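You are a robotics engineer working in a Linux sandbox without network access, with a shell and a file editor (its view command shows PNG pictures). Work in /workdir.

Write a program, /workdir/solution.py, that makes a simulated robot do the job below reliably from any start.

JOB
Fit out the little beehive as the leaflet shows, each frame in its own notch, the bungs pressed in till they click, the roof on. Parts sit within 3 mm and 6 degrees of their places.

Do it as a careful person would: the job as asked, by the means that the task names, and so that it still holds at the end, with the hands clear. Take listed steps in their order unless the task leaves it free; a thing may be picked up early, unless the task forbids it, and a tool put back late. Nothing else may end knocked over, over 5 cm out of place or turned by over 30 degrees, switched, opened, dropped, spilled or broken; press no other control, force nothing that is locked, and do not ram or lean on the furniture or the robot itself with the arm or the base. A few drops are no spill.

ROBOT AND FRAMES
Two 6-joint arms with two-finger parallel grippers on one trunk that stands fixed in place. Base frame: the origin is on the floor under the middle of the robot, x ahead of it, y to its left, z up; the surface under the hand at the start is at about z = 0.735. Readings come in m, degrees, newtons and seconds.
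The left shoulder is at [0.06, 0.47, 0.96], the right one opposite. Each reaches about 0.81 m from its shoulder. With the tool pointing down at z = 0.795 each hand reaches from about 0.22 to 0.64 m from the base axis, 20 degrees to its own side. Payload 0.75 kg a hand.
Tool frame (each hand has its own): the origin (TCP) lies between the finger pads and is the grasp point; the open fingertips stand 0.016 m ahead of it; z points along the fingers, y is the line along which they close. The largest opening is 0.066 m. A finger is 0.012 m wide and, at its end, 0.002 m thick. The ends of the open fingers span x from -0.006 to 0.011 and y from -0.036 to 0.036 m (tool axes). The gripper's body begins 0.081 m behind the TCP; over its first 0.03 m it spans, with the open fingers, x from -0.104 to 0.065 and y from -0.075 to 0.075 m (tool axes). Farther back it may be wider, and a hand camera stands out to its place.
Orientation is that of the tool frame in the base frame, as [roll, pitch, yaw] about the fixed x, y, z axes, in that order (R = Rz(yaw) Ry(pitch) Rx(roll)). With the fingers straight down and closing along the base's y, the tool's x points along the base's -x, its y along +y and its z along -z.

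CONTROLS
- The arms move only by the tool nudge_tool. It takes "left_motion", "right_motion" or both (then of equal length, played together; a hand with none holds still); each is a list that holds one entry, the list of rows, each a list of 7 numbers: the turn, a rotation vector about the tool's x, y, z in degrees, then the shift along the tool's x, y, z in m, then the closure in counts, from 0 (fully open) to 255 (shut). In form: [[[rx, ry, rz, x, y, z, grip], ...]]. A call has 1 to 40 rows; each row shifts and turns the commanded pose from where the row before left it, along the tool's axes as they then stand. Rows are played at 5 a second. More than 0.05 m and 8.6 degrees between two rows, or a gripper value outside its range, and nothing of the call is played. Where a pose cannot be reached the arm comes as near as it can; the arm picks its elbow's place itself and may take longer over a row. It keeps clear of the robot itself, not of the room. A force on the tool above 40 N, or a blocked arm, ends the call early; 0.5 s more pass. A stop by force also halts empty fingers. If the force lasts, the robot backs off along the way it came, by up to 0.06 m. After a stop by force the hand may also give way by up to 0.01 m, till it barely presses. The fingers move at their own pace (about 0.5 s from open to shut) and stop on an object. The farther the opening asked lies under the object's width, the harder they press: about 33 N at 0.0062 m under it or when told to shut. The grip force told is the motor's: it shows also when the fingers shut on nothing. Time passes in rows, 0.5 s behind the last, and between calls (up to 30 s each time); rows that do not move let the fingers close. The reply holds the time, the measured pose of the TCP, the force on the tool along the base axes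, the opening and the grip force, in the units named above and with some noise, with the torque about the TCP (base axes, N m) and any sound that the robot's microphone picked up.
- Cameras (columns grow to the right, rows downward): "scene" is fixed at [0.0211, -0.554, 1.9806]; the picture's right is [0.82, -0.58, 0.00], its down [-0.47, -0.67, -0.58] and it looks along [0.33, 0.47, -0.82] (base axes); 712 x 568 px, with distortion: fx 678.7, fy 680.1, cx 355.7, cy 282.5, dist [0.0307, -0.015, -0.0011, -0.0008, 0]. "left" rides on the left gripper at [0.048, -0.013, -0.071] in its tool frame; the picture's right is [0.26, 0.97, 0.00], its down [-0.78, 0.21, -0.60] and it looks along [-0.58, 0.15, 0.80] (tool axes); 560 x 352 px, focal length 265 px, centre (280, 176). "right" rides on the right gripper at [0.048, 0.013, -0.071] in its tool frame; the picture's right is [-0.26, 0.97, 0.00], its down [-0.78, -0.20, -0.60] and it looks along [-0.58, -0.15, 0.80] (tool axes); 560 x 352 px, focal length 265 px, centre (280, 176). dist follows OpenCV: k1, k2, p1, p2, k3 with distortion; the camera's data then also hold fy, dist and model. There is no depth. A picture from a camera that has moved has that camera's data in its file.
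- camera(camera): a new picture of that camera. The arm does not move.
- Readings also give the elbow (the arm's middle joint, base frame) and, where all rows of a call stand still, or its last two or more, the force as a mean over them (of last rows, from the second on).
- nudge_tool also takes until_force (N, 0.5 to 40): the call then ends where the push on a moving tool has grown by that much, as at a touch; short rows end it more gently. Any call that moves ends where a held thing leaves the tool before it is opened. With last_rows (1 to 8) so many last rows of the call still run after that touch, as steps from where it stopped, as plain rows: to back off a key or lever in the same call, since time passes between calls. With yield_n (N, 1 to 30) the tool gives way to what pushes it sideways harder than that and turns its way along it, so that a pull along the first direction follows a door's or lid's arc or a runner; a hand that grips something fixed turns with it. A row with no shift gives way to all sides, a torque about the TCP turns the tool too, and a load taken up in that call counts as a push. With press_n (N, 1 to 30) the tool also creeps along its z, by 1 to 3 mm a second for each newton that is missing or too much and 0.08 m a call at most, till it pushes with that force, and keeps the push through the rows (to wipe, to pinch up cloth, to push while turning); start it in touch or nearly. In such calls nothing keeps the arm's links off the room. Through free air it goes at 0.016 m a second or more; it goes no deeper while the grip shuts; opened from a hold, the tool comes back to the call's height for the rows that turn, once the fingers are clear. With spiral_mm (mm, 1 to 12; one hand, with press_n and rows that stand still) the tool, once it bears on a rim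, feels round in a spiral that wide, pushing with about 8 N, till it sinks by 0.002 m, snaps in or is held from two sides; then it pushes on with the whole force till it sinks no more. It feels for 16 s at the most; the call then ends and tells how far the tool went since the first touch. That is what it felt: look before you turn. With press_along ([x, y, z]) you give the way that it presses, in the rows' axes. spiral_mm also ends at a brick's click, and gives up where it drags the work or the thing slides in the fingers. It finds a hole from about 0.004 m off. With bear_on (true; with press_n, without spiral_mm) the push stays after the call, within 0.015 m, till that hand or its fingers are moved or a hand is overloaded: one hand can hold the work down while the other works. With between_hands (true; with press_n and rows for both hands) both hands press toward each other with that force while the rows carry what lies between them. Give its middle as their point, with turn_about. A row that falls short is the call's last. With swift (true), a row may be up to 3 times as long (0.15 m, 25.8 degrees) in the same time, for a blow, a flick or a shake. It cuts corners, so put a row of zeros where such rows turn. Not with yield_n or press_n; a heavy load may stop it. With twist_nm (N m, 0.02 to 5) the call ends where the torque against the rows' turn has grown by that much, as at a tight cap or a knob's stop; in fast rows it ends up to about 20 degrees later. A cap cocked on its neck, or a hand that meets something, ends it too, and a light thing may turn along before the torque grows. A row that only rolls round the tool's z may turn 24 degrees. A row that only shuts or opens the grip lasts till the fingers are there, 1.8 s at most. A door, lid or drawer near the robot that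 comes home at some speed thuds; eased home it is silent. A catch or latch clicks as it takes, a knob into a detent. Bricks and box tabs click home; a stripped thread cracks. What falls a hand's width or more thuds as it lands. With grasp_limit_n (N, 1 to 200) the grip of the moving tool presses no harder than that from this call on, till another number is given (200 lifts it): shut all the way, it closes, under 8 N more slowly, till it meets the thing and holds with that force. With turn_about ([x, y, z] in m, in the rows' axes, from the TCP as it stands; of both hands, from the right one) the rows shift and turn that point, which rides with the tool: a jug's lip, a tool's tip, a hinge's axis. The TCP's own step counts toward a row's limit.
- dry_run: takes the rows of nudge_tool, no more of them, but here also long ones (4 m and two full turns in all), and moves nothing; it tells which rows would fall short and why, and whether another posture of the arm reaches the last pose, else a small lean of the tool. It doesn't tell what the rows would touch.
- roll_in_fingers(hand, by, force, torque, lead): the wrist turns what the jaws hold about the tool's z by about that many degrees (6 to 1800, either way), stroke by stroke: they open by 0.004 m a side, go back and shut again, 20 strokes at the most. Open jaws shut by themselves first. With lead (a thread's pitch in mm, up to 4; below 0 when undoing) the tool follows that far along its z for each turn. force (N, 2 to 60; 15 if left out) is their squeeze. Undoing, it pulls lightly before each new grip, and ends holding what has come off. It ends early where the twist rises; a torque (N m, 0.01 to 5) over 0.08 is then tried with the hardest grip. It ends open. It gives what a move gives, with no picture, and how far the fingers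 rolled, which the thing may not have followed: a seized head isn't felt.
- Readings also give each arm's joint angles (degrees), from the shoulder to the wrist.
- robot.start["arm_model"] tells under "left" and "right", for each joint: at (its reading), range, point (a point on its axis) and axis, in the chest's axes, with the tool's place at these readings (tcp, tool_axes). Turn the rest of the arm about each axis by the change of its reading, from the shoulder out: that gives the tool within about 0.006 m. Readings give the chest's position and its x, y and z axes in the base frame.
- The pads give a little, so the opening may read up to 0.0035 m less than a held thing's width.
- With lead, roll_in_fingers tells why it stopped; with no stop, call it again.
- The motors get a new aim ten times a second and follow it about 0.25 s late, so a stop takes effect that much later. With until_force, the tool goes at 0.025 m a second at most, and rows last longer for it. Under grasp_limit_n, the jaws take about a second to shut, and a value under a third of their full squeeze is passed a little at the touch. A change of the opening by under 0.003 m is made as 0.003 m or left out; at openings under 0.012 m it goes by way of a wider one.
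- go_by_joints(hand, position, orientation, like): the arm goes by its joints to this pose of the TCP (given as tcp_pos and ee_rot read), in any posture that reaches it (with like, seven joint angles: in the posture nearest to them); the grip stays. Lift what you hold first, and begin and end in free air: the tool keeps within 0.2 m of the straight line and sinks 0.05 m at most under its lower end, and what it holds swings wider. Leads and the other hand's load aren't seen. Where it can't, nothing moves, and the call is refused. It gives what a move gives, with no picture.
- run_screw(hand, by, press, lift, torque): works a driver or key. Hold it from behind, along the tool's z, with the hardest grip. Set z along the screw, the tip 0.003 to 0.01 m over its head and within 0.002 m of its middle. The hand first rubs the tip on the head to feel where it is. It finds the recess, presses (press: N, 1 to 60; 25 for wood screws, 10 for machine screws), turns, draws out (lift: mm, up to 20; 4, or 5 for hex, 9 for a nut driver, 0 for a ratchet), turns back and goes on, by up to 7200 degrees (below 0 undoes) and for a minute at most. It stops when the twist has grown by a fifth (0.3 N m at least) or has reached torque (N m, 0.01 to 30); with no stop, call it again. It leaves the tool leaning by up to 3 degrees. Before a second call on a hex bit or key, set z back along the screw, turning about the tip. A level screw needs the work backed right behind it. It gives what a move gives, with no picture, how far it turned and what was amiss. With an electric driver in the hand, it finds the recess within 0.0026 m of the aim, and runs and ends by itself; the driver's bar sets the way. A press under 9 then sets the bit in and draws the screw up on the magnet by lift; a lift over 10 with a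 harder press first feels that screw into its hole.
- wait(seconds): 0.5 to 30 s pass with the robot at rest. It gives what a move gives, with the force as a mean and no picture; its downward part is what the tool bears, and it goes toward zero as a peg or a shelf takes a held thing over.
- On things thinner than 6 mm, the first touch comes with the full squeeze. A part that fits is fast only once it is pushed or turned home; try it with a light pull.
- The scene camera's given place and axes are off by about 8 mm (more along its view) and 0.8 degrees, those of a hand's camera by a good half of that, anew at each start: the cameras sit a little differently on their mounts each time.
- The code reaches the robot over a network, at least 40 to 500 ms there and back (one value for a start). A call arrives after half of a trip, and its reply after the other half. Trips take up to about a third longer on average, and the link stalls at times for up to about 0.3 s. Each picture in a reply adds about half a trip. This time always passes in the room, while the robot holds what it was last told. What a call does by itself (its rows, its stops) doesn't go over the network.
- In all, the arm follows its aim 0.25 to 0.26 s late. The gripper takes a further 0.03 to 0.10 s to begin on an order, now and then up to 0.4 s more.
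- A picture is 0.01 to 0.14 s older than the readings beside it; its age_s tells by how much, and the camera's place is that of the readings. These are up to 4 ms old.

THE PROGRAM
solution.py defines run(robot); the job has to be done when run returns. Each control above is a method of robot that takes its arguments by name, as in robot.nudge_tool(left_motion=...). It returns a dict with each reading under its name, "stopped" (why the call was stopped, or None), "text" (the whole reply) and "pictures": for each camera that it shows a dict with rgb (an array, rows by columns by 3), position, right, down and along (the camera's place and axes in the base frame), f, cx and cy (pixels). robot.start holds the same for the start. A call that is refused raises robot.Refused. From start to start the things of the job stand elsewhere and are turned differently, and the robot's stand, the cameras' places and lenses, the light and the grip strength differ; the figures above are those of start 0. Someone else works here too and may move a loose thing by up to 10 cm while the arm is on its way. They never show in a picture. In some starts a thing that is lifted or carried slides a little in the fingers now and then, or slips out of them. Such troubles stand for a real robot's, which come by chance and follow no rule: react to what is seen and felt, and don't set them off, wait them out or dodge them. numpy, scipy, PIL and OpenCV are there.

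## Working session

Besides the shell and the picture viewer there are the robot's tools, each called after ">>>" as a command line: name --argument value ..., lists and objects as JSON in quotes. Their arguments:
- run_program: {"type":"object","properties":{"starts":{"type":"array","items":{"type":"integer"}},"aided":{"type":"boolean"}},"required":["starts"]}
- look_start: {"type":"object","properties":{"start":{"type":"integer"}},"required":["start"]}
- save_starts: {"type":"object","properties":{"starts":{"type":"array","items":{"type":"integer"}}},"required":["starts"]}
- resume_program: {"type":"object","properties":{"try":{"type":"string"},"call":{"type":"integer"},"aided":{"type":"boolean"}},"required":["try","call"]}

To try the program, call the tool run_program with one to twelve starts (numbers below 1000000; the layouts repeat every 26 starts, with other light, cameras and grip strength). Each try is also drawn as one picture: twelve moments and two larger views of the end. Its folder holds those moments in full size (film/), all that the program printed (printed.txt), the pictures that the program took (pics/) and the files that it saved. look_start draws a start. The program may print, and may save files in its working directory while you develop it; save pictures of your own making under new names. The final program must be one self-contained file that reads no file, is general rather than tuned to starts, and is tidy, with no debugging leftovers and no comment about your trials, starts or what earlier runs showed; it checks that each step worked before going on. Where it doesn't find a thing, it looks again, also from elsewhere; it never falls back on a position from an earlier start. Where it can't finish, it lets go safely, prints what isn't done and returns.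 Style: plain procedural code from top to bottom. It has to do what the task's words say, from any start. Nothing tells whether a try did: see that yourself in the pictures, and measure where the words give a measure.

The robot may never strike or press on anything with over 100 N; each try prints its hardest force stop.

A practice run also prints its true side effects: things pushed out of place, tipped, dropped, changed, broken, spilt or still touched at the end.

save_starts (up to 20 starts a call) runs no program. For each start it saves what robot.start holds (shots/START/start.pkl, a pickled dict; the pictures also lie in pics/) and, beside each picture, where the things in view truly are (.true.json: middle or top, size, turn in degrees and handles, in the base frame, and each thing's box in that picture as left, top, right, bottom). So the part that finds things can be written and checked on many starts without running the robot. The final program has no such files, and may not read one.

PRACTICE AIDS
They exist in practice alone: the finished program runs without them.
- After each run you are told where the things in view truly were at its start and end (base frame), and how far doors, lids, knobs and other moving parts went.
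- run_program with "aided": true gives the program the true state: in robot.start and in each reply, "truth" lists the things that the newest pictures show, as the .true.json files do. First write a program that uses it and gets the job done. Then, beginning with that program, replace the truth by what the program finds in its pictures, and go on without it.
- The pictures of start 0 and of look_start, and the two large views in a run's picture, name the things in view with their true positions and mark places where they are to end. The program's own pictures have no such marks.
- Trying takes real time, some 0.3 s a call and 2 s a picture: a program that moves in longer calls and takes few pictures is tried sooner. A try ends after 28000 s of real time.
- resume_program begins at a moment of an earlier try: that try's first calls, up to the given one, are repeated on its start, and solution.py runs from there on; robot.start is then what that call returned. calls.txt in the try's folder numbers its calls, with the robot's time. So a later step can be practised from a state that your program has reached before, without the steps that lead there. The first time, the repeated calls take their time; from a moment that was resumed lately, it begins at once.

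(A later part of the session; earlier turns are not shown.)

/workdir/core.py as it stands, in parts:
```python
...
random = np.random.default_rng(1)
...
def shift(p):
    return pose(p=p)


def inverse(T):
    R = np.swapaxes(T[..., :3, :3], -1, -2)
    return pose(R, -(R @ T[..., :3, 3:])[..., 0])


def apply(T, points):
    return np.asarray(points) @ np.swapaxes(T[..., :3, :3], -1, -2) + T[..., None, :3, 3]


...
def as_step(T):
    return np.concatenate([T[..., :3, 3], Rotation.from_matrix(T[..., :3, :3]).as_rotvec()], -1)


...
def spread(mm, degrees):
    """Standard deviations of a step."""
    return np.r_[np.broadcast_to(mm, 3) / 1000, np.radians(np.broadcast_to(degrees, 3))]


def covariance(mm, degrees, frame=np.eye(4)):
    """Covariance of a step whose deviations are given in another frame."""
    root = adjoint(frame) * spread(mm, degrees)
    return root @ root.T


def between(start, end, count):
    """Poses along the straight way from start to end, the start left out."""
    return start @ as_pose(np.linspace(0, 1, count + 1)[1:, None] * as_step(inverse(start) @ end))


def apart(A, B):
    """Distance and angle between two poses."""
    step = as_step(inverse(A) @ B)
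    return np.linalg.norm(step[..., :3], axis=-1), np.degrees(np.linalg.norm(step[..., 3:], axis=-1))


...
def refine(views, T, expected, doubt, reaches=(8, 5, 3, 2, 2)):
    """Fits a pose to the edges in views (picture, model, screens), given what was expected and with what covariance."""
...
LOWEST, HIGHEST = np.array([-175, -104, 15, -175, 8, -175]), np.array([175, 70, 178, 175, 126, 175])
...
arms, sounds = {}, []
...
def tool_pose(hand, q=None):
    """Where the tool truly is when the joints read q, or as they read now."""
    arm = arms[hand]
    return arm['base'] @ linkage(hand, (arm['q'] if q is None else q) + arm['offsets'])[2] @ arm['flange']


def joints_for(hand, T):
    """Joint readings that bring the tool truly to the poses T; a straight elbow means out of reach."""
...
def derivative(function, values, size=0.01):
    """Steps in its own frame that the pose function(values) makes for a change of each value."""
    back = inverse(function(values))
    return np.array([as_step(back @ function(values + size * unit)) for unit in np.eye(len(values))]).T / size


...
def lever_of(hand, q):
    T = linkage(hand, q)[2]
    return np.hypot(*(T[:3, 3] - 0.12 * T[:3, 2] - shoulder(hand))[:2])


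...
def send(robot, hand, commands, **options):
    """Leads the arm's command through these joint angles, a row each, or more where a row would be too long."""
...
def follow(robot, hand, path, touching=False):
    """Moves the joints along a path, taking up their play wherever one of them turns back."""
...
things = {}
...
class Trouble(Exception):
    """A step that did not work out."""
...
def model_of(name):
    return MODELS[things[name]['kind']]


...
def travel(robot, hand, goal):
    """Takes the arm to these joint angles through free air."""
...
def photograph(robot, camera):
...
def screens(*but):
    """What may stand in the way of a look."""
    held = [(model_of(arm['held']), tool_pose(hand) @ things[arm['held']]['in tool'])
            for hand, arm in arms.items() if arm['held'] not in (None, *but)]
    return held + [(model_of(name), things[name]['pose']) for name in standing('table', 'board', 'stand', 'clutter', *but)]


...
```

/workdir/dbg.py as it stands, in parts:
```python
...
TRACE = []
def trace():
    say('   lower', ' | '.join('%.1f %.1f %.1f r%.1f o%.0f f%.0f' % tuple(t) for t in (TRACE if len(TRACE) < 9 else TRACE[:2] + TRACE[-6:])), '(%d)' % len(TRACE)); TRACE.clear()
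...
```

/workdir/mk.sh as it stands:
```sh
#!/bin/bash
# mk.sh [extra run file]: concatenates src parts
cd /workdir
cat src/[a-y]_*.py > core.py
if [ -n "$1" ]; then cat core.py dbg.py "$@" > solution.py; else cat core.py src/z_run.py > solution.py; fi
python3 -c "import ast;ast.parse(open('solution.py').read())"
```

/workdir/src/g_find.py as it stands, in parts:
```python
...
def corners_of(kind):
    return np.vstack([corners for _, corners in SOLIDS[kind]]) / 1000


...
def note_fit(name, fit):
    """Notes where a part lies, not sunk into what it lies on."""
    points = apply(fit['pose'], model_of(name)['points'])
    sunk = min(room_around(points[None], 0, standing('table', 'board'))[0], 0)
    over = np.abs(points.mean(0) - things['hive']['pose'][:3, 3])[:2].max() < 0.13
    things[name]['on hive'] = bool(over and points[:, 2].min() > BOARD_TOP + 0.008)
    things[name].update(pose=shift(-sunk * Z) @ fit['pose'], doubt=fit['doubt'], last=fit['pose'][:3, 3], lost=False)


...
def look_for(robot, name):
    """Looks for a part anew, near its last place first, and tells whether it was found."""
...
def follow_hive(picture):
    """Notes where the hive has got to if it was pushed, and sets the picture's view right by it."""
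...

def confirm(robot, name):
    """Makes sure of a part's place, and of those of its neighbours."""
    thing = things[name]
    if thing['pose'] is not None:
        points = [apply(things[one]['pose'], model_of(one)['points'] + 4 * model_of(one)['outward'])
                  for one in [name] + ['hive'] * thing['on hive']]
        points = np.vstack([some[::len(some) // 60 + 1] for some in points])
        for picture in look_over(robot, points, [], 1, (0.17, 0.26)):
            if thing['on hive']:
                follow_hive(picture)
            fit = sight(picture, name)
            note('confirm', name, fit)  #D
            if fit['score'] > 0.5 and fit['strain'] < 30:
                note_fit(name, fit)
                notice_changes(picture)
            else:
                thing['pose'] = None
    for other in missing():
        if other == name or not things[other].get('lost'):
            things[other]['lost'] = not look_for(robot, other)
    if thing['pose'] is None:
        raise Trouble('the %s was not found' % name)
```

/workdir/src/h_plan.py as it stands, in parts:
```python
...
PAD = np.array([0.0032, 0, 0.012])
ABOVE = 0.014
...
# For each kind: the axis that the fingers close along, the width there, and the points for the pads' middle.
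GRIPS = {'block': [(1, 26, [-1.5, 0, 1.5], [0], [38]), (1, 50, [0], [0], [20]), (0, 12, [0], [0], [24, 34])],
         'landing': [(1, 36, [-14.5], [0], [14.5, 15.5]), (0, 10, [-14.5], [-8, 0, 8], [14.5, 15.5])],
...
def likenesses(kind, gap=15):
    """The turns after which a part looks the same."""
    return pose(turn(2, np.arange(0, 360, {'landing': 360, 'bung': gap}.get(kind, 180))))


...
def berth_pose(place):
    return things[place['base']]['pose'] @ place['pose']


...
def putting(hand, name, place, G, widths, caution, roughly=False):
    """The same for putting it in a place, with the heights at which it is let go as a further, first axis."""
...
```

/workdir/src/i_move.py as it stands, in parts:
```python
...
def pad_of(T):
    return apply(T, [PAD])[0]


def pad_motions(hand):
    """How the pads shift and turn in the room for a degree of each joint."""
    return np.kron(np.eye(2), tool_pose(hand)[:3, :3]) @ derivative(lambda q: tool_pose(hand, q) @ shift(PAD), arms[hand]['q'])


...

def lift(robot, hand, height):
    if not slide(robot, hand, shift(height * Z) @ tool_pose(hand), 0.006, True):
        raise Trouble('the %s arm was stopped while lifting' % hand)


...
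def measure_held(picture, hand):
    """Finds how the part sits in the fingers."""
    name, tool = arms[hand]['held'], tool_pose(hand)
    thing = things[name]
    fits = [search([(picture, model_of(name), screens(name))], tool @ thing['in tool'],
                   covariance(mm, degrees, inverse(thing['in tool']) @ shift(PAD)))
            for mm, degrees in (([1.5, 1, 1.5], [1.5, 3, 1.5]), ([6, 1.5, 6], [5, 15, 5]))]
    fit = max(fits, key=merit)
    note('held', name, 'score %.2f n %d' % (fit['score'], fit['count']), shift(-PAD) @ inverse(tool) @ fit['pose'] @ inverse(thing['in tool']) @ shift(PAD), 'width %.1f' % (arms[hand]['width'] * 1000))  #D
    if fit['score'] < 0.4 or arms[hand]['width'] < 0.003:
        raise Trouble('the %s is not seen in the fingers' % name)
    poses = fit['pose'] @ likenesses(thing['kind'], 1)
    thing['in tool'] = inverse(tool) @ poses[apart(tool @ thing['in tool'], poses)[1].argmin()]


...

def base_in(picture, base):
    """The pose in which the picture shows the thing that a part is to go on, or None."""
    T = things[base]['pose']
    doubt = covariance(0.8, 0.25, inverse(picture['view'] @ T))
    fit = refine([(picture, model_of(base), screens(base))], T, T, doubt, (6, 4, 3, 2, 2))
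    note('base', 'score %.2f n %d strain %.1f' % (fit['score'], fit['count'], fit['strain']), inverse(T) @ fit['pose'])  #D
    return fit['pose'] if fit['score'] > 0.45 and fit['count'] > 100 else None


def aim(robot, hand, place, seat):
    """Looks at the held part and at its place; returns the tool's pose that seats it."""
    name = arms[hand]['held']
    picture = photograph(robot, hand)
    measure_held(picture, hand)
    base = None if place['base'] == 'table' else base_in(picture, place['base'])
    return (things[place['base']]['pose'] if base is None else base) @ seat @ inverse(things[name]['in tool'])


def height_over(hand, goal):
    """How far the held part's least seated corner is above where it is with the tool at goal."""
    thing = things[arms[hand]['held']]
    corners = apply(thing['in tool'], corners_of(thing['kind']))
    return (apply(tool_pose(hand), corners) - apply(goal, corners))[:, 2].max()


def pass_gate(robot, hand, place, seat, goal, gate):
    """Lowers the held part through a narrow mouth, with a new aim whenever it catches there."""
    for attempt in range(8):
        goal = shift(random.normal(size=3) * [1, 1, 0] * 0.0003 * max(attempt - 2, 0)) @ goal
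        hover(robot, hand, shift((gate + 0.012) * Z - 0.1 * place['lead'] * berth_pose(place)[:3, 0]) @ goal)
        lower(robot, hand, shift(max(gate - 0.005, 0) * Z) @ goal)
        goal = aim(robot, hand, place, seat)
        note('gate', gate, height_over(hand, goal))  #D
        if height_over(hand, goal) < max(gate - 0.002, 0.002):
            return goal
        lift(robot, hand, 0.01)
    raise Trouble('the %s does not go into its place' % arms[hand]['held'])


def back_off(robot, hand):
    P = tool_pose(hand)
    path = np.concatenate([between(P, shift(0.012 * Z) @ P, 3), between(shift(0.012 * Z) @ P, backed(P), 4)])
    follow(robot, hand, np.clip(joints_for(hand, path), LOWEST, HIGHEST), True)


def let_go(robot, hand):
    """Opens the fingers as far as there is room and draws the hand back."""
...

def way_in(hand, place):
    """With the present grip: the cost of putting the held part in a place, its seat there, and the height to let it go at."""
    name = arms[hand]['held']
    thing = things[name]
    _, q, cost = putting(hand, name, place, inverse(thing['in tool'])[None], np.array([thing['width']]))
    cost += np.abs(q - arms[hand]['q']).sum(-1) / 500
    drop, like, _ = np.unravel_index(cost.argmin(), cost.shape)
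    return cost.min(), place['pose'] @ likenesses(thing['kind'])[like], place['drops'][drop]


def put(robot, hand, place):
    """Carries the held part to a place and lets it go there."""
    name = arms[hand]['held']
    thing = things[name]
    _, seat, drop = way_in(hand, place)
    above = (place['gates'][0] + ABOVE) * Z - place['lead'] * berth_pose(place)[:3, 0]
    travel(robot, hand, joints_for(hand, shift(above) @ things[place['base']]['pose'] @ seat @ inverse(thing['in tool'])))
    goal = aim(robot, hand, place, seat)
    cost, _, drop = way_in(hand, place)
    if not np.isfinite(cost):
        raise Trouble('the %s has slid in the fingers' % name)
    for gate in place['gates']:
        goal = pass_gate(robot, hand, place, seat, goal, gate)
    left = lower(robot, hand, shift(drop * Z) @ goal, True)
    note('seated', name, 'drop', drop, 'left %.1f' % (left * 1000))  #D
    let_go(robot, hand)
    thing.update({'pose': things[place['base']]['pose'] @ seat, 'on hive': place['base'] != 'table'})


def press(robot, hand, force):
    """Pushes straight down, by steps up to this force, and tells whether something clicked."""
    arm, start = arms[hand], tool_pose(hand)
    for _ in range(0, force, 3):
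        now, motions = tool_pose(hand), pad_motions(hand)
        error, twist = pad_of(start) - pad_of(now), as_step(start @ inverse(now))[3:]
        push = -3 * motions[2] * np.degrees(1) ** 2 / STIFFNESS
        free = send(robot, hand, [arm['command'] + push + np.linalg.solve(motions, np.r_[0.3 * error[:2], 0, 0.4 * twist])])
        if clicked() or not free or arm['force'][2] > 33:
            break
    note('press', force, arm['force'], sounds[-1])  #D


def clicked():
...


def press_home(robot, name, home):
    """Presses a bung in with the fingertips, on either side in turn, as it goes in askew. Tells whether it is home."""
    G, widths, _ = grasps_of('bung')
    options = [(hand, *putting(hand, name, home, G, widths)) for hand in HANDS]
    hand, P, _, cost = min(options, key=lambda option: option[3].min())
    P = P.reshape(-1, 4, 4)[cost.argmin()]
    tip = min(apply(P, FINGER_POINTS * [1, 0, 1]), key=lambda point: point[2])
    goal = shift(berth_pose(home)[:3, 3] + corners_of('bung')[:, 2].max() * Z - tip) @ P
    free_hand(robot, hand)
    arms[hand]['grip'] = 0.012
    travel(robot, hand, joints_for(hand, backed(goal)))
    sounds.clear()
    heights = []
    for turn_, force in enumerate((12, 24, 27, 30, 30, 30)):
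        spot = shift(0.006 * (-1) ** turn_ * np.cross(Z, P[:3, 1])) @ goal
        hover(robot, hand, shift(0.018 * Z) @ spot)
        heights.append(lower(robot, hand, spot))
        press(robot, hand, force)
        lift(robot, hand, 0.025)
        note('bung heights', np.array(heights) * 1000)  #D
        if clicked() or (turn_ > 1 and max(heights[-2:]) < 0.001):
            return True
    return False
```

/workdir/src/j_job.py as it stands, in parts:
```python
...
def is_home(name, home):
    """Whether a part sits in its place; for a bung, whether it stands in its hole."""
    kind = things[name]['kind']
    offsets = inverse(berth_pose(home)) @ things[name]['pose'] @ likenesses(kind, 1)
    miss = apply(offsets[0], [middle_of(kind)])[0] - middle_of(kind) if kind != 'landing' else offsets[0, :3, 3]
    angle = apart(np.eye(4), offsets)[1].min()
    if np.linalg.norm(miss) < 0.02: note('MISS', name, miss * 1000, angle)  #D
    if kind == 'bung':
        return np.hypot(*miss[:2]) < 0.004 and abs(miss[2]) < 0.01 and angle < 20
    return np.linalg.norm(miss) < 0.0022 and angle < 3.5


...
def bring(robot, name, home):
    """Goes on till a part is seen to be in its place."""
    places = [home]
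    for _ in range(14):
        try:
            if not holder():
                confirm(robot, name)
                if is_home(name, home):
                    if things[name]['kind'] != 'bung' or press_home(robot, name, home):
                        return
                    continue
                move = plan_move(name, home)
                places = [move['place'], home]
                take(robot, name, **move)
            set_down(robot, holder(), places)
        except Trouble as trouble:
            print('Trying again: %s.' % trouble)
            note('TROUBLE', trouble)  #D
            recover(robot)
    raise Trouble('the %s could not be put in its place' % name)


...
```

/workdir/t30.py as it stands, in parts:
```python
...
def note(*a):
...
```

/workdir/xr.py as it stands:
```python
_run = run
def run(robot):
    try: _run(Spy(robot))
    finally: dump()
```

View /workdir/v/m.png

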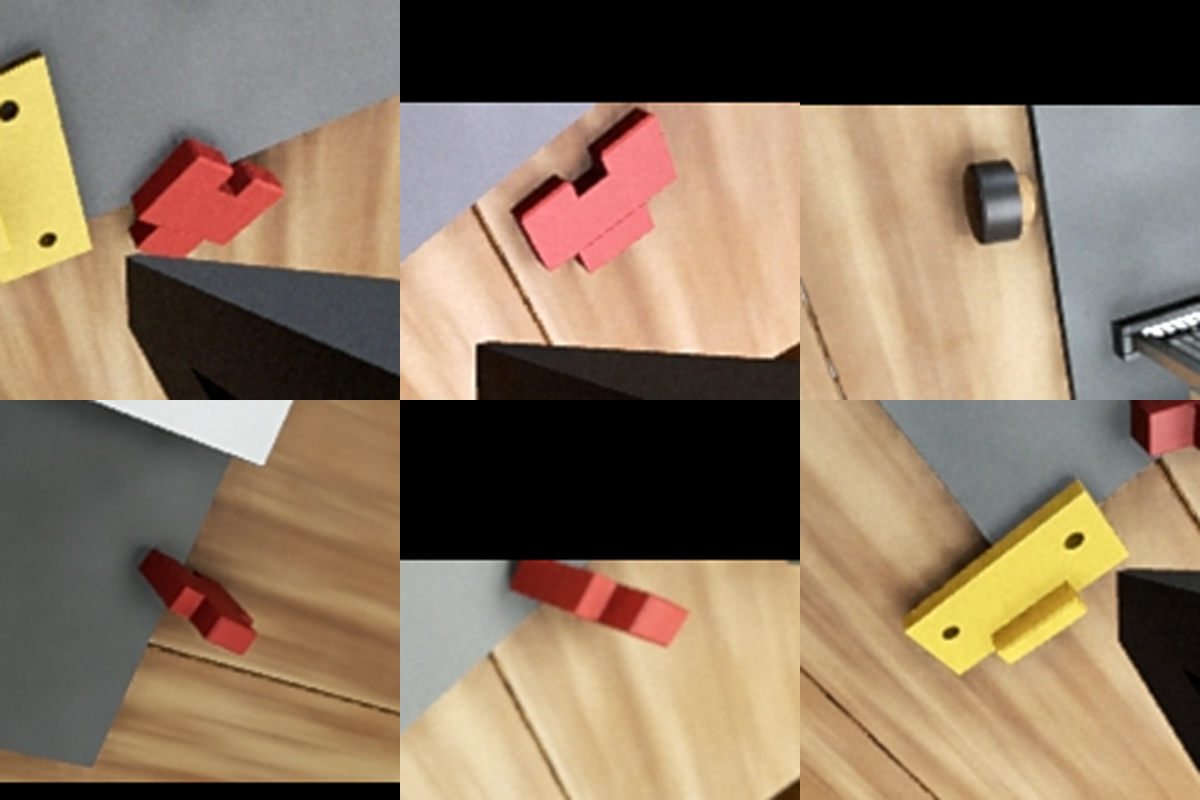

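```bash
cd /workdir && python3 - <<'E'
def sub(f,a,b,n=1):
    s=open('src/'+f).read(); assert s.count(a)>=1,(f,a); open('src/'+f,'w').write(s.replace(a,b) if n==0 else s.replace(a,b,n))
def cut(f,a,b,new):
    s=open('src/'+f).read(); i=s.index(a); j=s.index(b,i) if b else len(s); open('src/'+f,'w').write(s[:i]+new+s[j:])
sub('h_plan.py',"(1, 26, [-1.5, 0, 1.5], [0], [38])","(1, 26, [-3, -1.5, 0, 1.5, 3], [0], [38])")
cut('i_move.py','def pad_motions','def lift','''def motions_of(hand, point):
    """How a point of the tool shifts and turns in the room for a degree of each joint."""
    return np.kron(np.eye(2), tool_pose(hand)[:3, :3]) @ derivative(lambda q: tool_pose(hand, q) @ shift(point), arms[hand]['q'])


def creep(robot, hand, point, move, twist):
    """Moves a point of the tool a little, mainly down, without turning back shoulder or elbow, which have much play."""
    scale = spread([0.15, 0.15, 0.4], 0.4)
    least = np.array([-np.inf, -12 * move[2], -12 * move[2], -np.inf, -np.inf, -np.inf])
    step = lsq_linear(np.vstack([motions_of(hand, point) / scale[:, None], np.eye(6)]), np.r_[np.r_[move, twist] / scale, np.zeros(6)],
                      (least, np.inf)).x
    if not send(robot, hand, [arms[hand]['command'] + step]):
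        raise Trouble('the %s arm was stopped' % hand)


def hover(robot, hand, P):
    """Goes straight to P and ends with the joints' play taken up downward, so that the tool can creep down from there."""
    for _ in range(3):
        start = tool_pose(hand)
        length, angle = apart(start, P)
        path = joints_for(hand, between(start, P, int(max(length / 0.008, angle / 3)) + 1))
        higher = path - np.outer(np.linspace(0, 1, len(path) + 1)[1:], [0, 0.7, 0.7, 0, -1.4, 0])
        free = follow(robot, hand, np.clip(np.vstack([higher, (higher[-1] + path[-1]) / 2, path[-1]]), LOWEST, HIGHEST))
        error = pad_of(tool_pose(hand)) - pad_of(P)
        if not free or error[2] > 0.012:
            raise Trouble('the %s arm was held up' % hand)
        if np.hypot(*error[:2]) < 0.003 and error[2] > -0.008:
            return
        note('hover again', error * 1000)  #D


def lower(robot, hand, goal, point=PAD, snug=0.0):
    """Creeps down to goal, keeping a point of the tool over its place, but gently on the last stretch snug, where the part
    is guided. It stops early at a touch. Returns the height that is left."""
    arm, owed = arms[hand], 0
    while True:
        now = tool_pose(hand)
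        error, twist = apply(goal - now, [point])[0], as_step(goal @ inverse(now))[3:]
        TRACE.append(np.r_[error * 1000, np.degrees(np.linalg.norm(twist)), owed * 1000, arm['force'][2]])  #D
        friction = 2.1 / max(lever_of(hand, arm['q']), 0.2)
        if error[2] > -0.0007 or owed > 0.018 or (owed > 0.003 and arm['force'][2] > friction + 2):
            trace()  #D
            return -error[2]
        guided = -error[2] < snug
        sideways = np.clip(0.5 * error[:2], -0.0005, 0.0005) if guided else np.clip(0.8 * error[:2], -0.003, 0.003)
        down = 0.003 if guided else np.clip(0.3 * (0.004 - error[2] - snug), 0.0015, 0.004)
        creep(robot, hand, point, np.r_[sideways, -min(down, 0.001 - error[2])], 0.3 * twist * (not guided))
        owed = max(0, owed + min(down, 0.001 - error[2]) + apply(tool_pose(hand) - now, [point])[0, 2])


''')
sub('i_move.py',"([6, 1.5, 6], [5, 15, 5]))]","([6, 1, 6], [2, 15, 2]))]")
cut('i_move.py','def base_in','def back_off','''def base_in(picture, base):
    """The pose in which the picture shows the thing that a part is to go on."""
    for _ in range(2):
        T = things[base]['pose']
        doubt = covariance(0.8, 0.25, inverse(picture['view'] @ T))
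        fit = refine([(picture, model_of(base), screens(base))], T, T, doubt, (6, 4, 3, 2, 2))
        note('base', 'score %.2f n %d strain %.1f' % (fit['score'], fit['count'], fit['strain']), inverse(T) @ fit['pose'])  #D
        if fit['count'] < 100:
            return T
        if fit['score'] > 0.45:
            return fit['pose']
        follow_hive(dict(picture))
    raise Trouble('the %s is not where it was' % base)


def aim(robot, hand, place, seat):
    """Looks at the held part and at its place; returns the tool's pose that seats it."""
    picture = photograph(robot, hand)
    measure_held(picture, hand)
    base = things['table']['pose'] if place['base'] == 'table' else base_in(picture, place['base'])
    return base @ seat @ inverse(things[arms[hand]['held']]['in tool'])


def heights_over(hand, goal):
    """How far the held part's corners are above where they are with the tool at goal."""
    thing = things[arms[hand]['held']]
    return apply(tool_pose(hand) - goal, apply(thing['in tool'], corners_of(thing['kind'])))[:, 2]


def pass_gate(robot, hand, place, seat, goal, gate, end):
    """Lowers the held part through a narrow mouth to the height end, with a new aim whenever it catches there."""
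    thing = things[arms[hand]['held']]
    for attempt in range(8):
        goal = shift(random.normal(size=3) * [1, 1, 0] * 0.0003 * max(attempt - 2, 0)) @ goal
        leading = apply(thing['in tool'], [(place['gates'][0] - gate) * Z])[0]
        hover(robot, hand, shift((gate + 0.012) * Z - 0.1 * place['lead'] * berth_pose(place)[:3, 0]) @ goal)
        left = lower(robot, hand, shift((end or -0.002) * Z) @ goal, leading, gate - 0.002 - (end or -0.002))
        goal = aim(robot, hand, place, seat)
        heights = heights_over(hand, goal)
        note('gate', gate, 'end', end, 'left %.1f' % (left * 1000), 'heights %.1f %.1f' % (heights.min() * 1000, heights.max() * 1000))  #D
        if heights.max() < max((gate + end) / 2, end + 0.003):
            return goal
        lift(robot, hand, max(0.008, gate + 0.008 - heights.min()))
    raise Trouble('the %s does not go into its place' % arms[hand]['held'])


''')
cut('i_move.py','def way_in','def press(','''def way_in(hand, place):
    """With the present grip: the cost of putting the held part in a place, its seat there, and the height to let it go at."""
    name = arms[hand]['held']
    thing = things[name]
    _, q, cost = putting(hand, name, place, inverse(thing['in tool'])[None], np.array([thing['width']]), 0)
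    cost += np.abs(q - arms[hand]['q']).sum(-1) / 500
    drop, like, _ = np.unravel_index(cost.argmin(), cost.shape)
    return cost.min(), place['pose'] @ likenesses(thing['kind'])[like], place['drops'][drop]


def put(robot, hand, place):
    """Carries the held part to a place and lets it go there."""
    name = arms[hand]['held']
    thing = things[name]
    _, seat, _ = way_in(hand, place)
    above = (place['gates'][0] + ABOVE) * Z - place['lead'] * berth_pose(place)[:3, 0]
    travel(robot, hand, joints_for(hand, shift(above) @ things[place['base']]['pose'] @ seat @ inverse(thing['in tool'])))
    goal = aim(robot, hand, place, seat)
    cost, _, drop = way_in(hand, place)
    if not np.isfinite(cost):
        raise Trouble('the %s has slid in the fingers' % name)
    for gate in place['gates']:
        goal = pass_gate(robot, hand, place, seat, goal, gate, drop if gate == place['gates'][-1] else gate - 0.012)
    note('seated', name, 'drop', drop)  #D
    let_go(robot, hand)
    thing.update({'pose': things[place['base']]['pose'] @ seat, 'on hive': place['base'] != 'table'})


''')
sub('i_move.py','pad_motions(hand)','motions_of(hand, PAD)')
sub('i_move.py','"""Pushes straight down, by steps up to this force, and tells whether something clicked."""','"""Pushes straight down, by steps, till something clicks or this force is reached."""')
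sub('i_move.py','putting(hand, name, home, G, widths))','putting(hand, name, home, G, widths, 0.6))')
sub('j_job.py','return np.linalg.norm(miss) < 0.0022 and angle < 3.5','return np.linalg.norm(miss * [1, 1, 0.85]) < 0.0025 and angle < 4.5')
sub('j_job.py','''                confirm(robot, name)
                if is_home''','''                confirm(robot, name)
                if things[name]['on hive'] and not is_home(name, home):
                    confirm(robot, name)
                if is_home''')
sub('j_job.py','''    for _ in range(14):
        try:''','''    for _ in range(12):
        if things[name].get('lost', 0) > 1:
            break
        try:''')
sub('g_find.py',"things[other]['lost'] = not look_for(robot, other)","things[other]['lost'] = 0 if look_for(robot, other) else things[other].get('lost', 0) + 1")
sub('g_find.py',"lost=False","lost=0")
sub('g_find.py',"if fit['score'] > 0.5 and fit['strain'] < 30:\n                note_fit(name, fit)","if fit['score'] > 0.45 and fit['strain'] < 30:\n                note_fit(name, fit)")
E
./mk.sh xr.py
```

```text
(no output)
```

>>> run_program --starts '[1,2,3,4,9,0]' --aided true

```text
start 1: the program ran to its end; ended at 2574 s after 1218 calls; force stops 0; side effects: none; picture: runs/033_start1/film.png
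truly, at the start (base frame, m): mating hive box middle [0.526, 0.065, 0.802], turned -90.0 degrees; honey frame middle [0.633, 0.408, 0.785], turned -90.0 degrees; foundation frame middle [0.633, 0.252, 0.785], turned -90.0 degrees; brood frame middle [0.633, 0.46, 0.785], turned -90.0 degrees; foundation frame middle [0.633, 0.304, 0.785], turned -90.0 degrees; honey frame middle [0.633, 0.356, 0.785], turned -90.0 degrees; queen excluder middle [0.455, -0.12, 0.787], turned -90.0 degrees; frame feeder middle [0.455, -0.185, 0.786], turned -90.0 degrees; landing board middle [0.42, -0.31, 0.754], turned -90.0 degrees; entrance block middle [0.49, -0.32, 0.766], turned -90.0 degrees; crown board middle [0.403, 0.314, 0.756], turned -15.0 degrees; hive roof middle [0.673, -0.271, 0.773], turned 2.0 degrees; feed hole bung middle [0.485, -0.25, 0.755], turned -90.0 degrees; feed hole bung middle [0.425, -0.25, 0.755], turned -90.0 degrees
truly, at the end (base frame, m): mating hive box middle [0.527, 0.066, 0.802], turned -89.0 degrees; landing board middle [0.452, 0.064, 0.766], turned -89.0 degrees; entrance block middle [0.485, 0.065, 0.788], turned 91.0 degrees; hive roof middle [0.558, 0.065, 0.884], turned -89.0 degrees
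Trying again: the first bung is no longer there.
Stopped: the roof could not be put in its place.
Not done: roof.

start 2: the program ran to its end; ended at 414 s after 132 calls; force stops 0; side effects: none; picture: runs/033_start2/film.png
truly, at the start (base frame, m): mating hive box middle [0.51, -0.002, 0.802], turned -91.0 degrees; honey frame middle [0.62, 0.339, 0.785], turned -91.0 degrees; foundation frame middle [0.618, 0.183, 0.785], turned -91.0 degrees; brood frame middle [0.62, 0.391, 0.785], turned -91.0 degrees; foundation frame middle [0.619, 0.235, 0.785], turned -91.0 degrees; honey frame middle [0.619, 0.287, 0.785], turned -91.0 degrees; queen excluder middle [0.437, -0.187, 0.787], turned -91.0 degrees; frame feeder middle [0.436, -0.252, 0.786], turned -91.0 degrees; landing board middle [0.336, -0.392, 0.751], turned -173.0 degrees; entrance block middle [0.47, -0.387, 0.766], turned -91.0 degrees; crown board middle [0.397, 0.31, 0.759], turned -50.0 degrees; hive roof middle [0.604, -0.3, 0.773], turned -91.0 degrees; feed hole bung middle [0.32, -0.117, 0.746], turned 165.0 degrees; feed hole bung middle [0.44, -0.322, 0.755], turned -113.0 degrees; hive parts board middle [0.529, -0.003, 0.745], turned -91.0 degrees
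truly, at the end (base frame, m): mating hive box middle [0.51, -0.002, 0.802], turned -91.0 degrees; honey frame middle [0.62, 0.339, 0.785], turned -91.0 degrees; foundation frame middle [0.618, 0.183, 0.785], turned -91.0 degrees; brood frame middle [0.62, 0.391, 0.785], turned -91.0 degrees; foundation frame middle [0.619, 0.235, 0.785], turned -91.0 degrees; honey frame middle [0.619, 0.287, 0.785], turned -91.0 degrees; queen excluder middle [0.437, -0.187, 0.787], turned -91.0 degrees; frame feeder middle [0.436, -0.252, 0.786], turned -91.0 degrees; landing board middle [0.336, -0.392, 0.751], turned -173.0 degrees; entrance block middle [0.467, -0.002, 0.788], turned 89.0 degrees; crown board middle [0.397, 0.31, 0.759], turned -50.0 degrees; hive roof middle [0.604, -0.3, 0.773], turned -91.0 degrees; feed hole bung middle [0.32, -0.117, 0.746], turned 165.0 degrees
Trying again: no grip on the landing board leads to its place.
Trying again: no grip on the landing board leads to its place.
Trying again: no grip on the landing board leads to its place.
Trying again: no grip on the landing board leads to its place.
Trying again: no grip on the landing board leads to its place.
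Trying again: no grip on the landing board leads to its place.
Trying again: no grip on the landing board leads to its place.
Trying again: no grip on the landing board leads to its place.
Trying again: no grip on the landing board leads to its place.
Trying again: no grip on the landing board leads to its place.
Trying again: no grip on the landing board leads to its place.
Trying again: no grip on the landing board leads to its place.
Stopped: the landing board could not be put in its place.
Not done: landing board, frame 5, frame 4, frame 3, frame 2, frame 1, queen excluder, feeder, crown board, first bung, second bung, roof.

start 3: the program ran to its end; ended at 912 s after 480 calls; force stops 0; side effects: hive excluder is still touched; picture: runs/033_start3/film.png
truly, at the start (base frame, m): mating hive box middle [0.526, -0.035, 0.802], turned -90.0 degrees; honey frame middle [0.633, 0.308, 0.785], turned -90.0 degrees; foundation frame middle [0.633, 0.152, 0.785], turned -90.0 degrees; brood frame middle [0.633, 0.36, 0.785], turned -90.0 degrees; foundation frame middle [0.633, 0.204, 0.785], turned -90.0 degrees; honey frame middle [0.633, 0.256, 0.785], turned -90.0 degrees; queen excluder middle [0.455, -0.22, 0.787], turned -90.0 degrees; frame feeder middle [0.455, -0.285, 0.786], turned -90.0 degrees; landing board middle [0.42, -0.472, 0.754], turned 135.0 degrees; entrance block middle [0.49, -0.42, 0.766], turned -90.0 degrees; crown board middle [0.467, 0.26, 0.759], turned -90.0 degrees; hive roof middle [0.703, -0.379, 0.773], turned -6.0 degrees; feed hole bung middle [0.496, -0.362, 0.755], turned -2.0 degrees; feed hole bung middle [0.296, -0.459, 0.746], turned -33.0 degrees; hive parts board middle [0.545, -0.035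, 0.745], turned -90.0 degrees
truly, at the end (base frame, m): mating hive box middle [0.54, -0.041, 0.802], turned -83.0 degrees; honey frame middle [0.557, 0.058, 0.814], turned -83.0 degrees; foundation frame middle [0.57, -0.043, 0.814], turned 97.0 degrees; brood frame middle [0.567, -0.009, 0.814], turned -83.0 degrees; foundation frame middle [0.562, 0.024, 0.814], turned -83.0 degrees; honey frame middle [0.574, -0.076, 0.814], turned -83.0 degrees; queen excluder middle [0.186, -0.671, 1.027], turned 27.0 degrees; frame feeder middle [0.455, -0.285, 0.786], turned -90.0 degrees; landing board middle [0.465, -0.049, 0.766], turned -84.0 degrees; entrance block middle [0.498, -0.046, 0.788], turned 97.0 degrees; crown board middle [0.467, 0.26, 0.759], turned -90.0 degrees; hive roof middle [0.703, -0.379, 0.773], turned -6.0 degrees; feed hole bung middle [0.496, -0.362, 0.755], turned -2.0 degrees; feed hole bung middle [0.296, -0.459, 0.746], turned -33.0 degrees
Trying again: the right arm was held up.
Trying again: the queen excluder has slid in the fingers.
Trying again: the right arm was held up.
Trying again: the queen excluder has slid in the fingers.
Trying again: the queen excluder cannot be put down with this grip.
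Trying again: the queen excluder cannot be put down with this grip.
Trying again: the queen excluder cannot be put down with this grip.
Trying again: the queen excluder cannot be put down with this grip.
Trying again: the queen excluder cannot be put down with this grip.
Trying again: the queen excluder cannot be put down with this grip.
Trying again: the queen excluder cannot be put down with this grip.
Trying again: the queen excluder cannot be put down with this grip.
Stopped: the queen excluder could not be put in its place.
Not done: queen excluder, feeder, crown board, first bung, second bung, roof.

start 4: the program did not end by itself; ended at 1231 s after 568 calls; force stops 0; side effects: none; picture: runs/033_start4/film.png
truly, at the start (base frame, m): mating hive box middle [0.526, 0.015, 0.802], turned -90.0 degrees; honey frame middle [0.633, 0.358, 0.785], turned -90.0 degrees; foundation frame middle [0.633, 0.202, 0.785], turned -90.0 degrees; brood frame middle [0.633, 0.41, 0.785], turned -90.0 degrees; foundation frame middle [0.633, 0.254, 0.785], turned -90.0 degrees; honey frame middle [0.633, 0.306, 0.785], turned -90.0 degrees; queen excluder middle [0.455, -0.17, 0.787], turned -90.0 degrees; frame feeder middle [0.455, -0.235, 0.786], turned -90.0 degrees; landing board middle [0.254, -0.394, 0.745], turned 72.0 degrees; entrance block middle [0.493, -0.389, 0.766], turned 33.0 degrees; crown board middle [0.459, 0.414, 0.756], turned -101.0 degrees; hive roof middle [0.623, -0.282, 0.773], turned -90.0 degrees; feed hole bung middle [0.483, -0.335, 0.755], turned -135.0 degrees; feed hole bung middle [0.425, -0.3, 0.755], turned -90.0 degrees; hive parts board middle [0.545, 0.015, 0.745], turned -90.0 degrees
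truly, at the end (base frame, m): mating hive box middle [0.527, 0.015, 0.802], turned -90.0 degrees; honey frame middle [0.557, 0.111, 0.814], turned -90.0 degrees; foundation frame middle [0.555, 0.078, 0.814], turned -90.0 degrees; frame feeder middle [0.557, -0.08, 0.813], turned -90.0 degrees; landing board middle [0.452, 0.015, 0.766], turned -90.0 degrees; entrance block middle [0.484, 0.015, 0.788], turned 90.0 degrees; crown board middle [0.557, 0.014, 0.872], turned 90.0 degrees; hive roof middle [0.623, -0.282, 0.773], turned -90.0 degrees; feed hole bung middle [0.483, -0.335, 0.755], turned -135.0 degrees; feed hole bung middle [0.425, -0.3, 0.755], turned -90.0 degrees; hive parts board middle [0.545, 0.015, 0.745], turned -90.0 degrees; berry press leaflet middle [0.374, -0.33, 0.543], turned -90.0 degrees
Trying again: no grip on the landing board leads to its place.
Trying again: no grip on the landing board leads to its place.
Trying again: no grip on the landing board leads to its place.
Trying again: no grip on the landing board leads to its place.
Trying again: no grip on the landing board leads to its place.
Trying again: no grip on the landing board leads to its place.

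start 9: the program ran to its end; ended at 522 s after 162 calls; force stops 0; side effects: none; picture: runs/033_start9/film.png
truly, at the start (base frame, m): mating hive box middle [0.517, 0.006, 0.802], turned -90.0 degrees; honey frame middle [0.626, 0.348, 0.785], turned -90.0 degrees; foundation frame middle [0.625, 0.192, 0.785], turned -90.0 degrees; brood frame middle [0.626, 0.4, 0.785], turned -90.0 degrees; foundation frame middle [0.625, 0.244, 0.785], turned -90.0 degrees; honey frame middle [0.626, 0.296, 0.785], turned -90.0 degrees; queen excluder middle [0.445, -0.179, 0.787], turned -90.0 degrees; frame feeder middle [0.445, -0.244, 0.786], turned -90.0 degrees; landing board middle [0.37, -0.424, 0.754], turned 155.0 degrees; entrance block middle [0.479, -0.379, 0.766], turned -90.0 degrees; crown board middle [0.398, 0.269, 0.756], turned -5.0 degrees; hive roof middle [0.613, -0.292, 0.773], turned -90.0 degrees; feed hole bung middle [0.474, -0.309, 0.755], turned -90.0 degrees; feed hole bung middle [0.414, -0.309, 0.755], turned -90.0 degrees; hive parts board middle [0.536, 0.006, 0.745], turned -90.0 degrees
truly, at the end (base frame, m): mating hive box middle [0.517, 0.006, 0.802], turned -90.0 degrees; honey frame middle [0.626, 0.348, 0.785], turned -90.0 degrees; foundation frame middle [0.625, 0.192, 0.785], turned -90.0 degrees; brood frame middle [0.626, 0.4, 0.785], turned -90.0 degrees; foundation frame middle [0.625, 0.244, 0.785], turned -90.0 degrees; honey frame middle [0.626, 0.296, 0.785], turned -90.0 degrees; queen excluder middle [0.445, -0.179, 0.787], turned -90.0 degrees; frame feeder middle [0.445, -0.244, 0.786], turned -90.0 degrees; landing board middle [0.37, -0.424, 0.754], turned 155.0 degrees; entrance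 block middle [0.474, 0.006, 0.788], turned 90.0 degrees; crown board middle [0.398, 0.269, 0.756], turned -5.0 degrees; hive roof middle [0.613, -0.292, 0.773], turned -90.0 degrees; feed hole bung middle [0.414, -0.309, 0.755], turned -90.0 degrees
Trying again: the landing board was not found.
Trying again: the landing board was not found.
Stopped: the landing board could not be put in its place.
Not done: landing board, frame 5, frame 4, frame 3, frame 2, frame 1, queen excluder, feeder, crown board, first bung, second bung, roof.

start 0: the program ran to its end; ended at 1835 s after 1069 calls; force stops 0; side effects: hive excluder is still touched; picture: runs/033_start0/film.png
truly, at the start (base frame, m): mating hive box middle [0.522, 0.114, 0.802], turned -90.0 degrees; honey frame middle [0.628, 0.458, 0.785], turned -90.0 degrees; foundation frame middle [0.628, 0.302, 0.785], turned -90.0 degrees; brood frame middle [0.628, 0.51, 0.785], turned -90.0 degrees; foundation frame middle [0.628, 0.354, 0.785], turned -90.0 degrees; honey frame middle [0.628, 0.406, 0.785], turned -90.0 degrees; queen excluder middle [0.451, -0.071, 0.787], turned -90.0 degrees; frame feeder middle [0.451, -0.136, 0.786], turned -90.0 degrees; landing board middle [0.383, -0.294, 0.754], turned -90.0 degrees; entrance block middle [0.443, -0.337, 0.747], turned -48.0 degrees; crown board middle [0.419, 0.438, 0.759], turned 44.0 degrees; hive roof middle [0.619, -0.182, 0.773], turned -90.0 degrees; feed hole bung middle [0.497, -0.242, 0.755], turned -135.0 degrees; feed hole bung middle [0.421, -0.201, 0.755], turned -90.0 degrees; hive parts board middle [0.541, 0.114, 0.745], turned -90.0 degrees
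truly, at the end (base frame, m): mating hive box middle [0.522, 0.116, 0.802], turned -92.0 degrees; honey frame middle [0.555, 0.211, 0.814], turned 88.0 degrees; foundation frame middle [0.552, 0.109, 0.814], turned -92.0 degrees; brood frame middle [0.553, 0.143, 0.814], turned -92.0 degrees; foundation frame middle [0.555, 0.177, 0.814], turned -92.0 degrees; honey frame middle [0.551, 0.075, 0.814], turned -92.0 degrees; queen excluder middle [0.205, 0.691, 1.039], turned 146.0 degrees; frame feeder middle [0.451, -0.136, 0.786], turned -90.0 degrees; landing board middle [0.447, 0.118, 0.766], turned -92.0 degrees; entrance block middle [0.48, 0.117, 0.788], turned 88.0 degrees; crown board middle [0.419, 0.438, 0.759], turned 44.0 degrees; hive roof middle [0.619, -0.183, 0.773], turned -90.0 degrees; feed hole bung middle [0.497, -0.242, 0.755], turned -135.0 degrees; feed hole bung middle [0.421, -0.201, 0.755], turned -90.0 degrees
Trying again: the entrance block was not found.
Trying again: the landing board is no longer there.
Trying again: the frame 3 does not go into its place.
Trying again: the frame 3 does not go into its place.
Trying again: the hive is not where it was.
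Trying again: the left arm was held up.
Trying again: the left arm was held up.
Trying again: the left arm was held up.
Trying again: the queen excluder has slid in the fingers.
Trying again: the queen excluder cannot be put down with this grip.
Trying again: the queen excluder cannot be put down with this grip.
Trying again: the queen excluder cannot be put down with this grip.
Trying again: the queen excluder cannot be put down with this grip.
Trying again: the queen excluder cannot be put down with this grip.
Trying again: the queen excluder cannot be put down with this grip.
Trying again: the queen excluder cannot be put down with this grip.
Trying again: the queen excluder cannot be put down with this grip.
Stopped: the queen excluder could not be put in its place.
Not done: queen excluder, feeder, crown board, first bung, second bung, roof.
```

```bash
cd /workdir; for s in 2 9 4; do echo == $s; grep -E "landing" runs/033_start$s/notes.txt | cut -c1-170 | head -12; done; tail -5 runs/033_start4/notes.txt | cut -c1-200; tail -3 runs/033_start4/printed.txt; ls runs/033_start4 | head -30
```

```text
== 2
[52 199s] spot landing board 9 NOT FOUND
[64 276s] spot landing board 13 score 0.61 n 258 strain 2.9 at [ 337.6 -400.6  751.4 -173.4   11.6  -82.5]
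[97 344s] confirm landing board score 0.58 n 104 strain 0.3 at [ 337.3 -400.5  753.5 -173.    11.5  -82. ]
[97 344s] TROUBLE no grip on the landing board leads to its place
[100 350s] confirm landing board score 0.68 n 133 strain 1.3 at [ 337.3 -399.5  754.  -173.4   10.1  -82.5]
[100 350s] TROUBLE no grip on the landing board leads to its place
[103 354s] confirm landing board score 0.61 n 100 strain 0.5 at [ 337.4 -400.   753.2 -173.7   10.   -82.4]
[103 354s] TROUBLE no grip on the landing board leads to its place
[106 361s] confirm landing board score 0.60 n 110 strain 0.5 at [ 336.8 -400.1  753.4 -173.6   10.   -82.4]
[106 361s] TROUBLE no grip on the landing board leads to its place
[109 366s] confirm landing board score 0.54 n 111 strain 0.2 at [ 337.2 -399.8  753.9 -173.8    9.9  -82.4]
[109 366s] TROUBLE no grip on the landing board leads to its place
== 9
[51 194s] spot landing board 9 score 0.58 n 79 strain 0.8 at [633.4 637.1 754.9 172.1 -83.8 -85.5]
[87 306s] confirm landing board score 0.29 n 126 strain 0.1 at [633.2 637.3 756.5 169.9 -83.5 -83.2]
[91 313s] spot landing board 2 NOT FOUND
[95 318s] spot landing board 4 NOT FOUND
[103 329s] spot landing board 8 NOT FOUND
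[121 385s] spot landing board 16 NOT FOUND
[121 385s] TROUBLE the landing board was not found
[127 405s] spot landing board 2 NOT FOUND
[131 410s] spot landing board 4 NOT FOUND
[139 435s] spot landing board 8 NOT FOUND
[159 505s] spot landing board 16 NOT FOUND
[159 505s] TROUBLE the landing board was not found
== 4
[56 214s] spot landing board 9 score 0.67 n 64 strain 0.7 at [ 664.5  301.1  772.4  -16.1   85.9 -106.1]
[93 321s] confirm landing board score 0.35 n 63 strain 0.3 at [ 664.5  300.5  772.4  -14.6   85.9 -104.8]
[97 328s] spot landing board 2 score 0.59 n 259 strain 2.0 at [638.5 281.7 839.5 178.9  32.8  89.2]
[97 328s] TROUBLE no grip on the landing board leads to its place
[100 334s] confirm landing board score 0.35 n 138 strain 8.2 at [638.3 285.2 839.3 178.5  33.5  88.8]
[105 348s] spot landing board 2 score 0.56 n 253 strain 0.7 at [633.6 279.4 842.9 179.4  17.8 -90.7]
[105 348s] TROUBLE no grip on the landing board leads to its place
[108 360s] confirm landing board score 0.47 n 138 strain 7.7 at [635.3 276.9 844.3 179.4  18.5 -90.7]
[108 360s] TROUBLE no grip on the landing board leads to its place
[111 371s] confirm landing board score 0.43 n 138 strain 2.9 at [636.9 275.5 844.8 179.4  18.4 -90.7]
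[115 378s] spot landing board 2 NOT FOUND
[119 394s] spot landing board 4 NOT FOUND
[566 1226s] hive 2 score 0.71 n 285 [ 0.2 -0.8 -0.2 -0.1 -0.1 -0.1]
[566 1226s] confirm crown board score 0.81 n 746 strain 1.1 at [580.1 -13.9 857.    0.1  -0.   -0.1]
[566 1226s] MISS crown board [ 1.   -1.36  0.19] 0.1058
[566 1226s] CHECKPOINT
[568 1230s] confirm first bung score 0.76 n 82 strain 0.1 at [ 446.7 -327.2  744.7   -0.4   -1.2    0.8]
Trying again: no grip on the landing board leads to its place.
Trying again: no grip on the landing board leads to its place.
Trying again: no grip on the landing board leads to its place.
calls.txt
ck210.pkl
ck250.pkl
ck286.pkl
ck328.pkl
ck365.pkl
ck405.pkl
ck446.pkl
ck532.pkl
ck56.pkl
ck566.pkl
ck88.pkl
film
film.png
notes.txt
pics
printed.txt
solution.py
```

```bash
cd /workdir && grep -A60 "PLAN queen" runs/033_start3/notes.txt | cut -c1-260 | head -48
```

```text
[417 814s] PLAN queen excluder right 3.861 (1, 0) [ 440.9 -205.2  834.7  179.4  -24.9    0.5] True
[420 828s] before queen excluder score 0.85 n 122 strain 0.7 at [ 448.6 -206.1  743.1   -0.7    0.     0.1] [-0.1 -0.1 -1.1 -0.1 -0.  -0.1] opening 0.032
   lower -0.7 1.9 -12.6 r0.3 o0 f2 | 0.9 1.3 -7.1 r0.5 o0 f3 | -0.6 -2.0 -4.8 r0.5 o1 f4 | 0.1 -1.6 -2.8 r0.5 o2 f3 | 0.4 -0.4 -1.3 r0.5 o2 f3 | 0.6 0.2 0.4 r0.6 o2 f4 (6)
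[427 835s] closed 0.0089 0.01
[429 837s] held queen excluder score 0.90 n 123 [-4.9 -0.7  3.1 -0.1  1.2  0.2] width 8.9
[431 843s] held queen excluder score 0.90 n 124 [-0.2 -0.1  0.5 -0.1 -0.5 -0.1] width 8.9
[431 843s] base score 0.86 n 660 strain 0.1 [ 0.1  0.   0.1  0.  -0.1  0. ]
   lower 1.6 0.3 -22.1 r0.3 o0 f2 | 0.5 -0.8 -18.7 r0.3 o1 f3 | -0.0 -0.3 -15.0 r0.5 o1 f3 | 0.3 0.1 -11.1 r0.8 o0 f2 | -0.4 -0.5 -10.8 r0.6 o1 f3 | -0.3 -0.4 -8.1 r0.7 o0 f3 | -0.2 -0.3 -5.3 r0.7 o0 f4 | 0.5 0.1 -0.5 r1.1 o0 f-2 (8)
[440 850s] held queen excluder score 0.90 n 125 [-0.2 -0.   0.1 -0.2 -0.1 -0.1] width 8.9
[440 850s] base score 0.85 n 691 strain 0.3 [-0.2 -0.1  0.4  0.   0.   0. ]
[440 850s] gate 0.0933 end 0.0813 left 0.5 heights 80.2 82.1
[441 854s] TROUBLE the right arm was held up
[447 860s] held queen excluder score 0.83 n 149 [ 0.7 -0.1 -2.4 -1.7  9.1 -0.3] width 8.9
[447 860s] base score 0.29 n 675 strain 1.2 [ 1.3 -1.  -0.1 -0.1 -0.2  0. ]
[447 860s] hive 2 score 0.81 n 696 [ 6.6 -2.6  0.3 -0.  -0.1  3.2]
[447 860s] HIVE MOVED [ 5.3 -2.2  0.   0.   0.   3.2]
[447 860s] base score 0.84 n 678 strain 1.7 [ 1.4 -0.5  0.3 -0.  -0.1  0.1]
[447 860s] TROUBLE the queen excluder has slid in the fingers
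[451 866s] held queen excluder score 0.80 n 148 [-0.4  0.  -0.4  0.   0.7  0.1] width 8.9
[451 866s] base score 0.80 n 654 strain 1.2 [ 1.1 -0.4  0.2 -0.  -0.1  0.1]
   lower 0.8 -0.2 -22.0 r0.4 o0 f4 | 1.4 0.4 -16.2 r0.9 o0 f1 | 0.7 -0.2 -13.9 r0.9 o1 f1 | -0.4 -0.7 -11.4 r0.8 o1 f3 | -0.2 0.5 -10.1 r1.0 o1 f2 | 0.2 0.8 -4.9 r1.4 o0 f-3 | -1.3 -0.1 -3.9 r1.1 o2 f3 | -0.7 0.3 0.7 r1.3 o0 f3 (8)
[460 873s] held queen excluder score 0.78 n 147 [ 1.   0.1 -0.1  0.3 -0.5 -0.1] width 8.9
[460 873s] base score 0.80 n 558 strain 2.0 [ 1.3 -0.5  0.4  0.  -0.1  0.1]
[460 873s] gate 0.0933 end 0.0813 left -0.7 heights 79.0 82.5
[461 876s] TROUBLE the right arm was held up
[468 885s] held queen excluder score 0.76 n 151 [-0.8 -0.1 -4.6  0.2 18.  -0.7] width 8.9
[468 885s] base score 0.23 n 549 strain 0.9 [-0.1 -1.3 -0.6 -0.2 -0.   0.1]
[468 885s] hive 2 score 0.29 n 611 [ 3.8 -2.  -0.3 -0.1 -0.1 -0.4]
[468 885s] hive 50 score 0.73 n 605 [ 9.5 -2.6  0.2  0.   0.   3.7]
[468 885s] HIVE MOVED [ 9.6 -2.8  0.   0.   0.   3.7]
[468 885s] base score 0.81 n 541 strain 0.0 [-0.1  0.2  0.2  0.   0.  -0. ]
[468 885s] TROUBLE the queen excluder has slid in the fingers
[470 889s] TROUBLE the queen excluder cannot be put down with this grip
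[471 890s] TROUBLE the queen excluder cannot be put down with this grip
[472 892s] TROUBLE the queen excluder cannot be put down with this grip
[473 894s] TROUBLE the queen excluder cannot be put down with this grip
[474 895s] TROUBLE the queen excluder cannot be put down with this grip
[475 897s] TROUBLE the queen excluder cannot be put down with this grip
[476 898s] TROUBLE the queen excluder cannot be put down with this grip
[477 900s] TROUBLE the queen excluder cannot be put down with this grip
```

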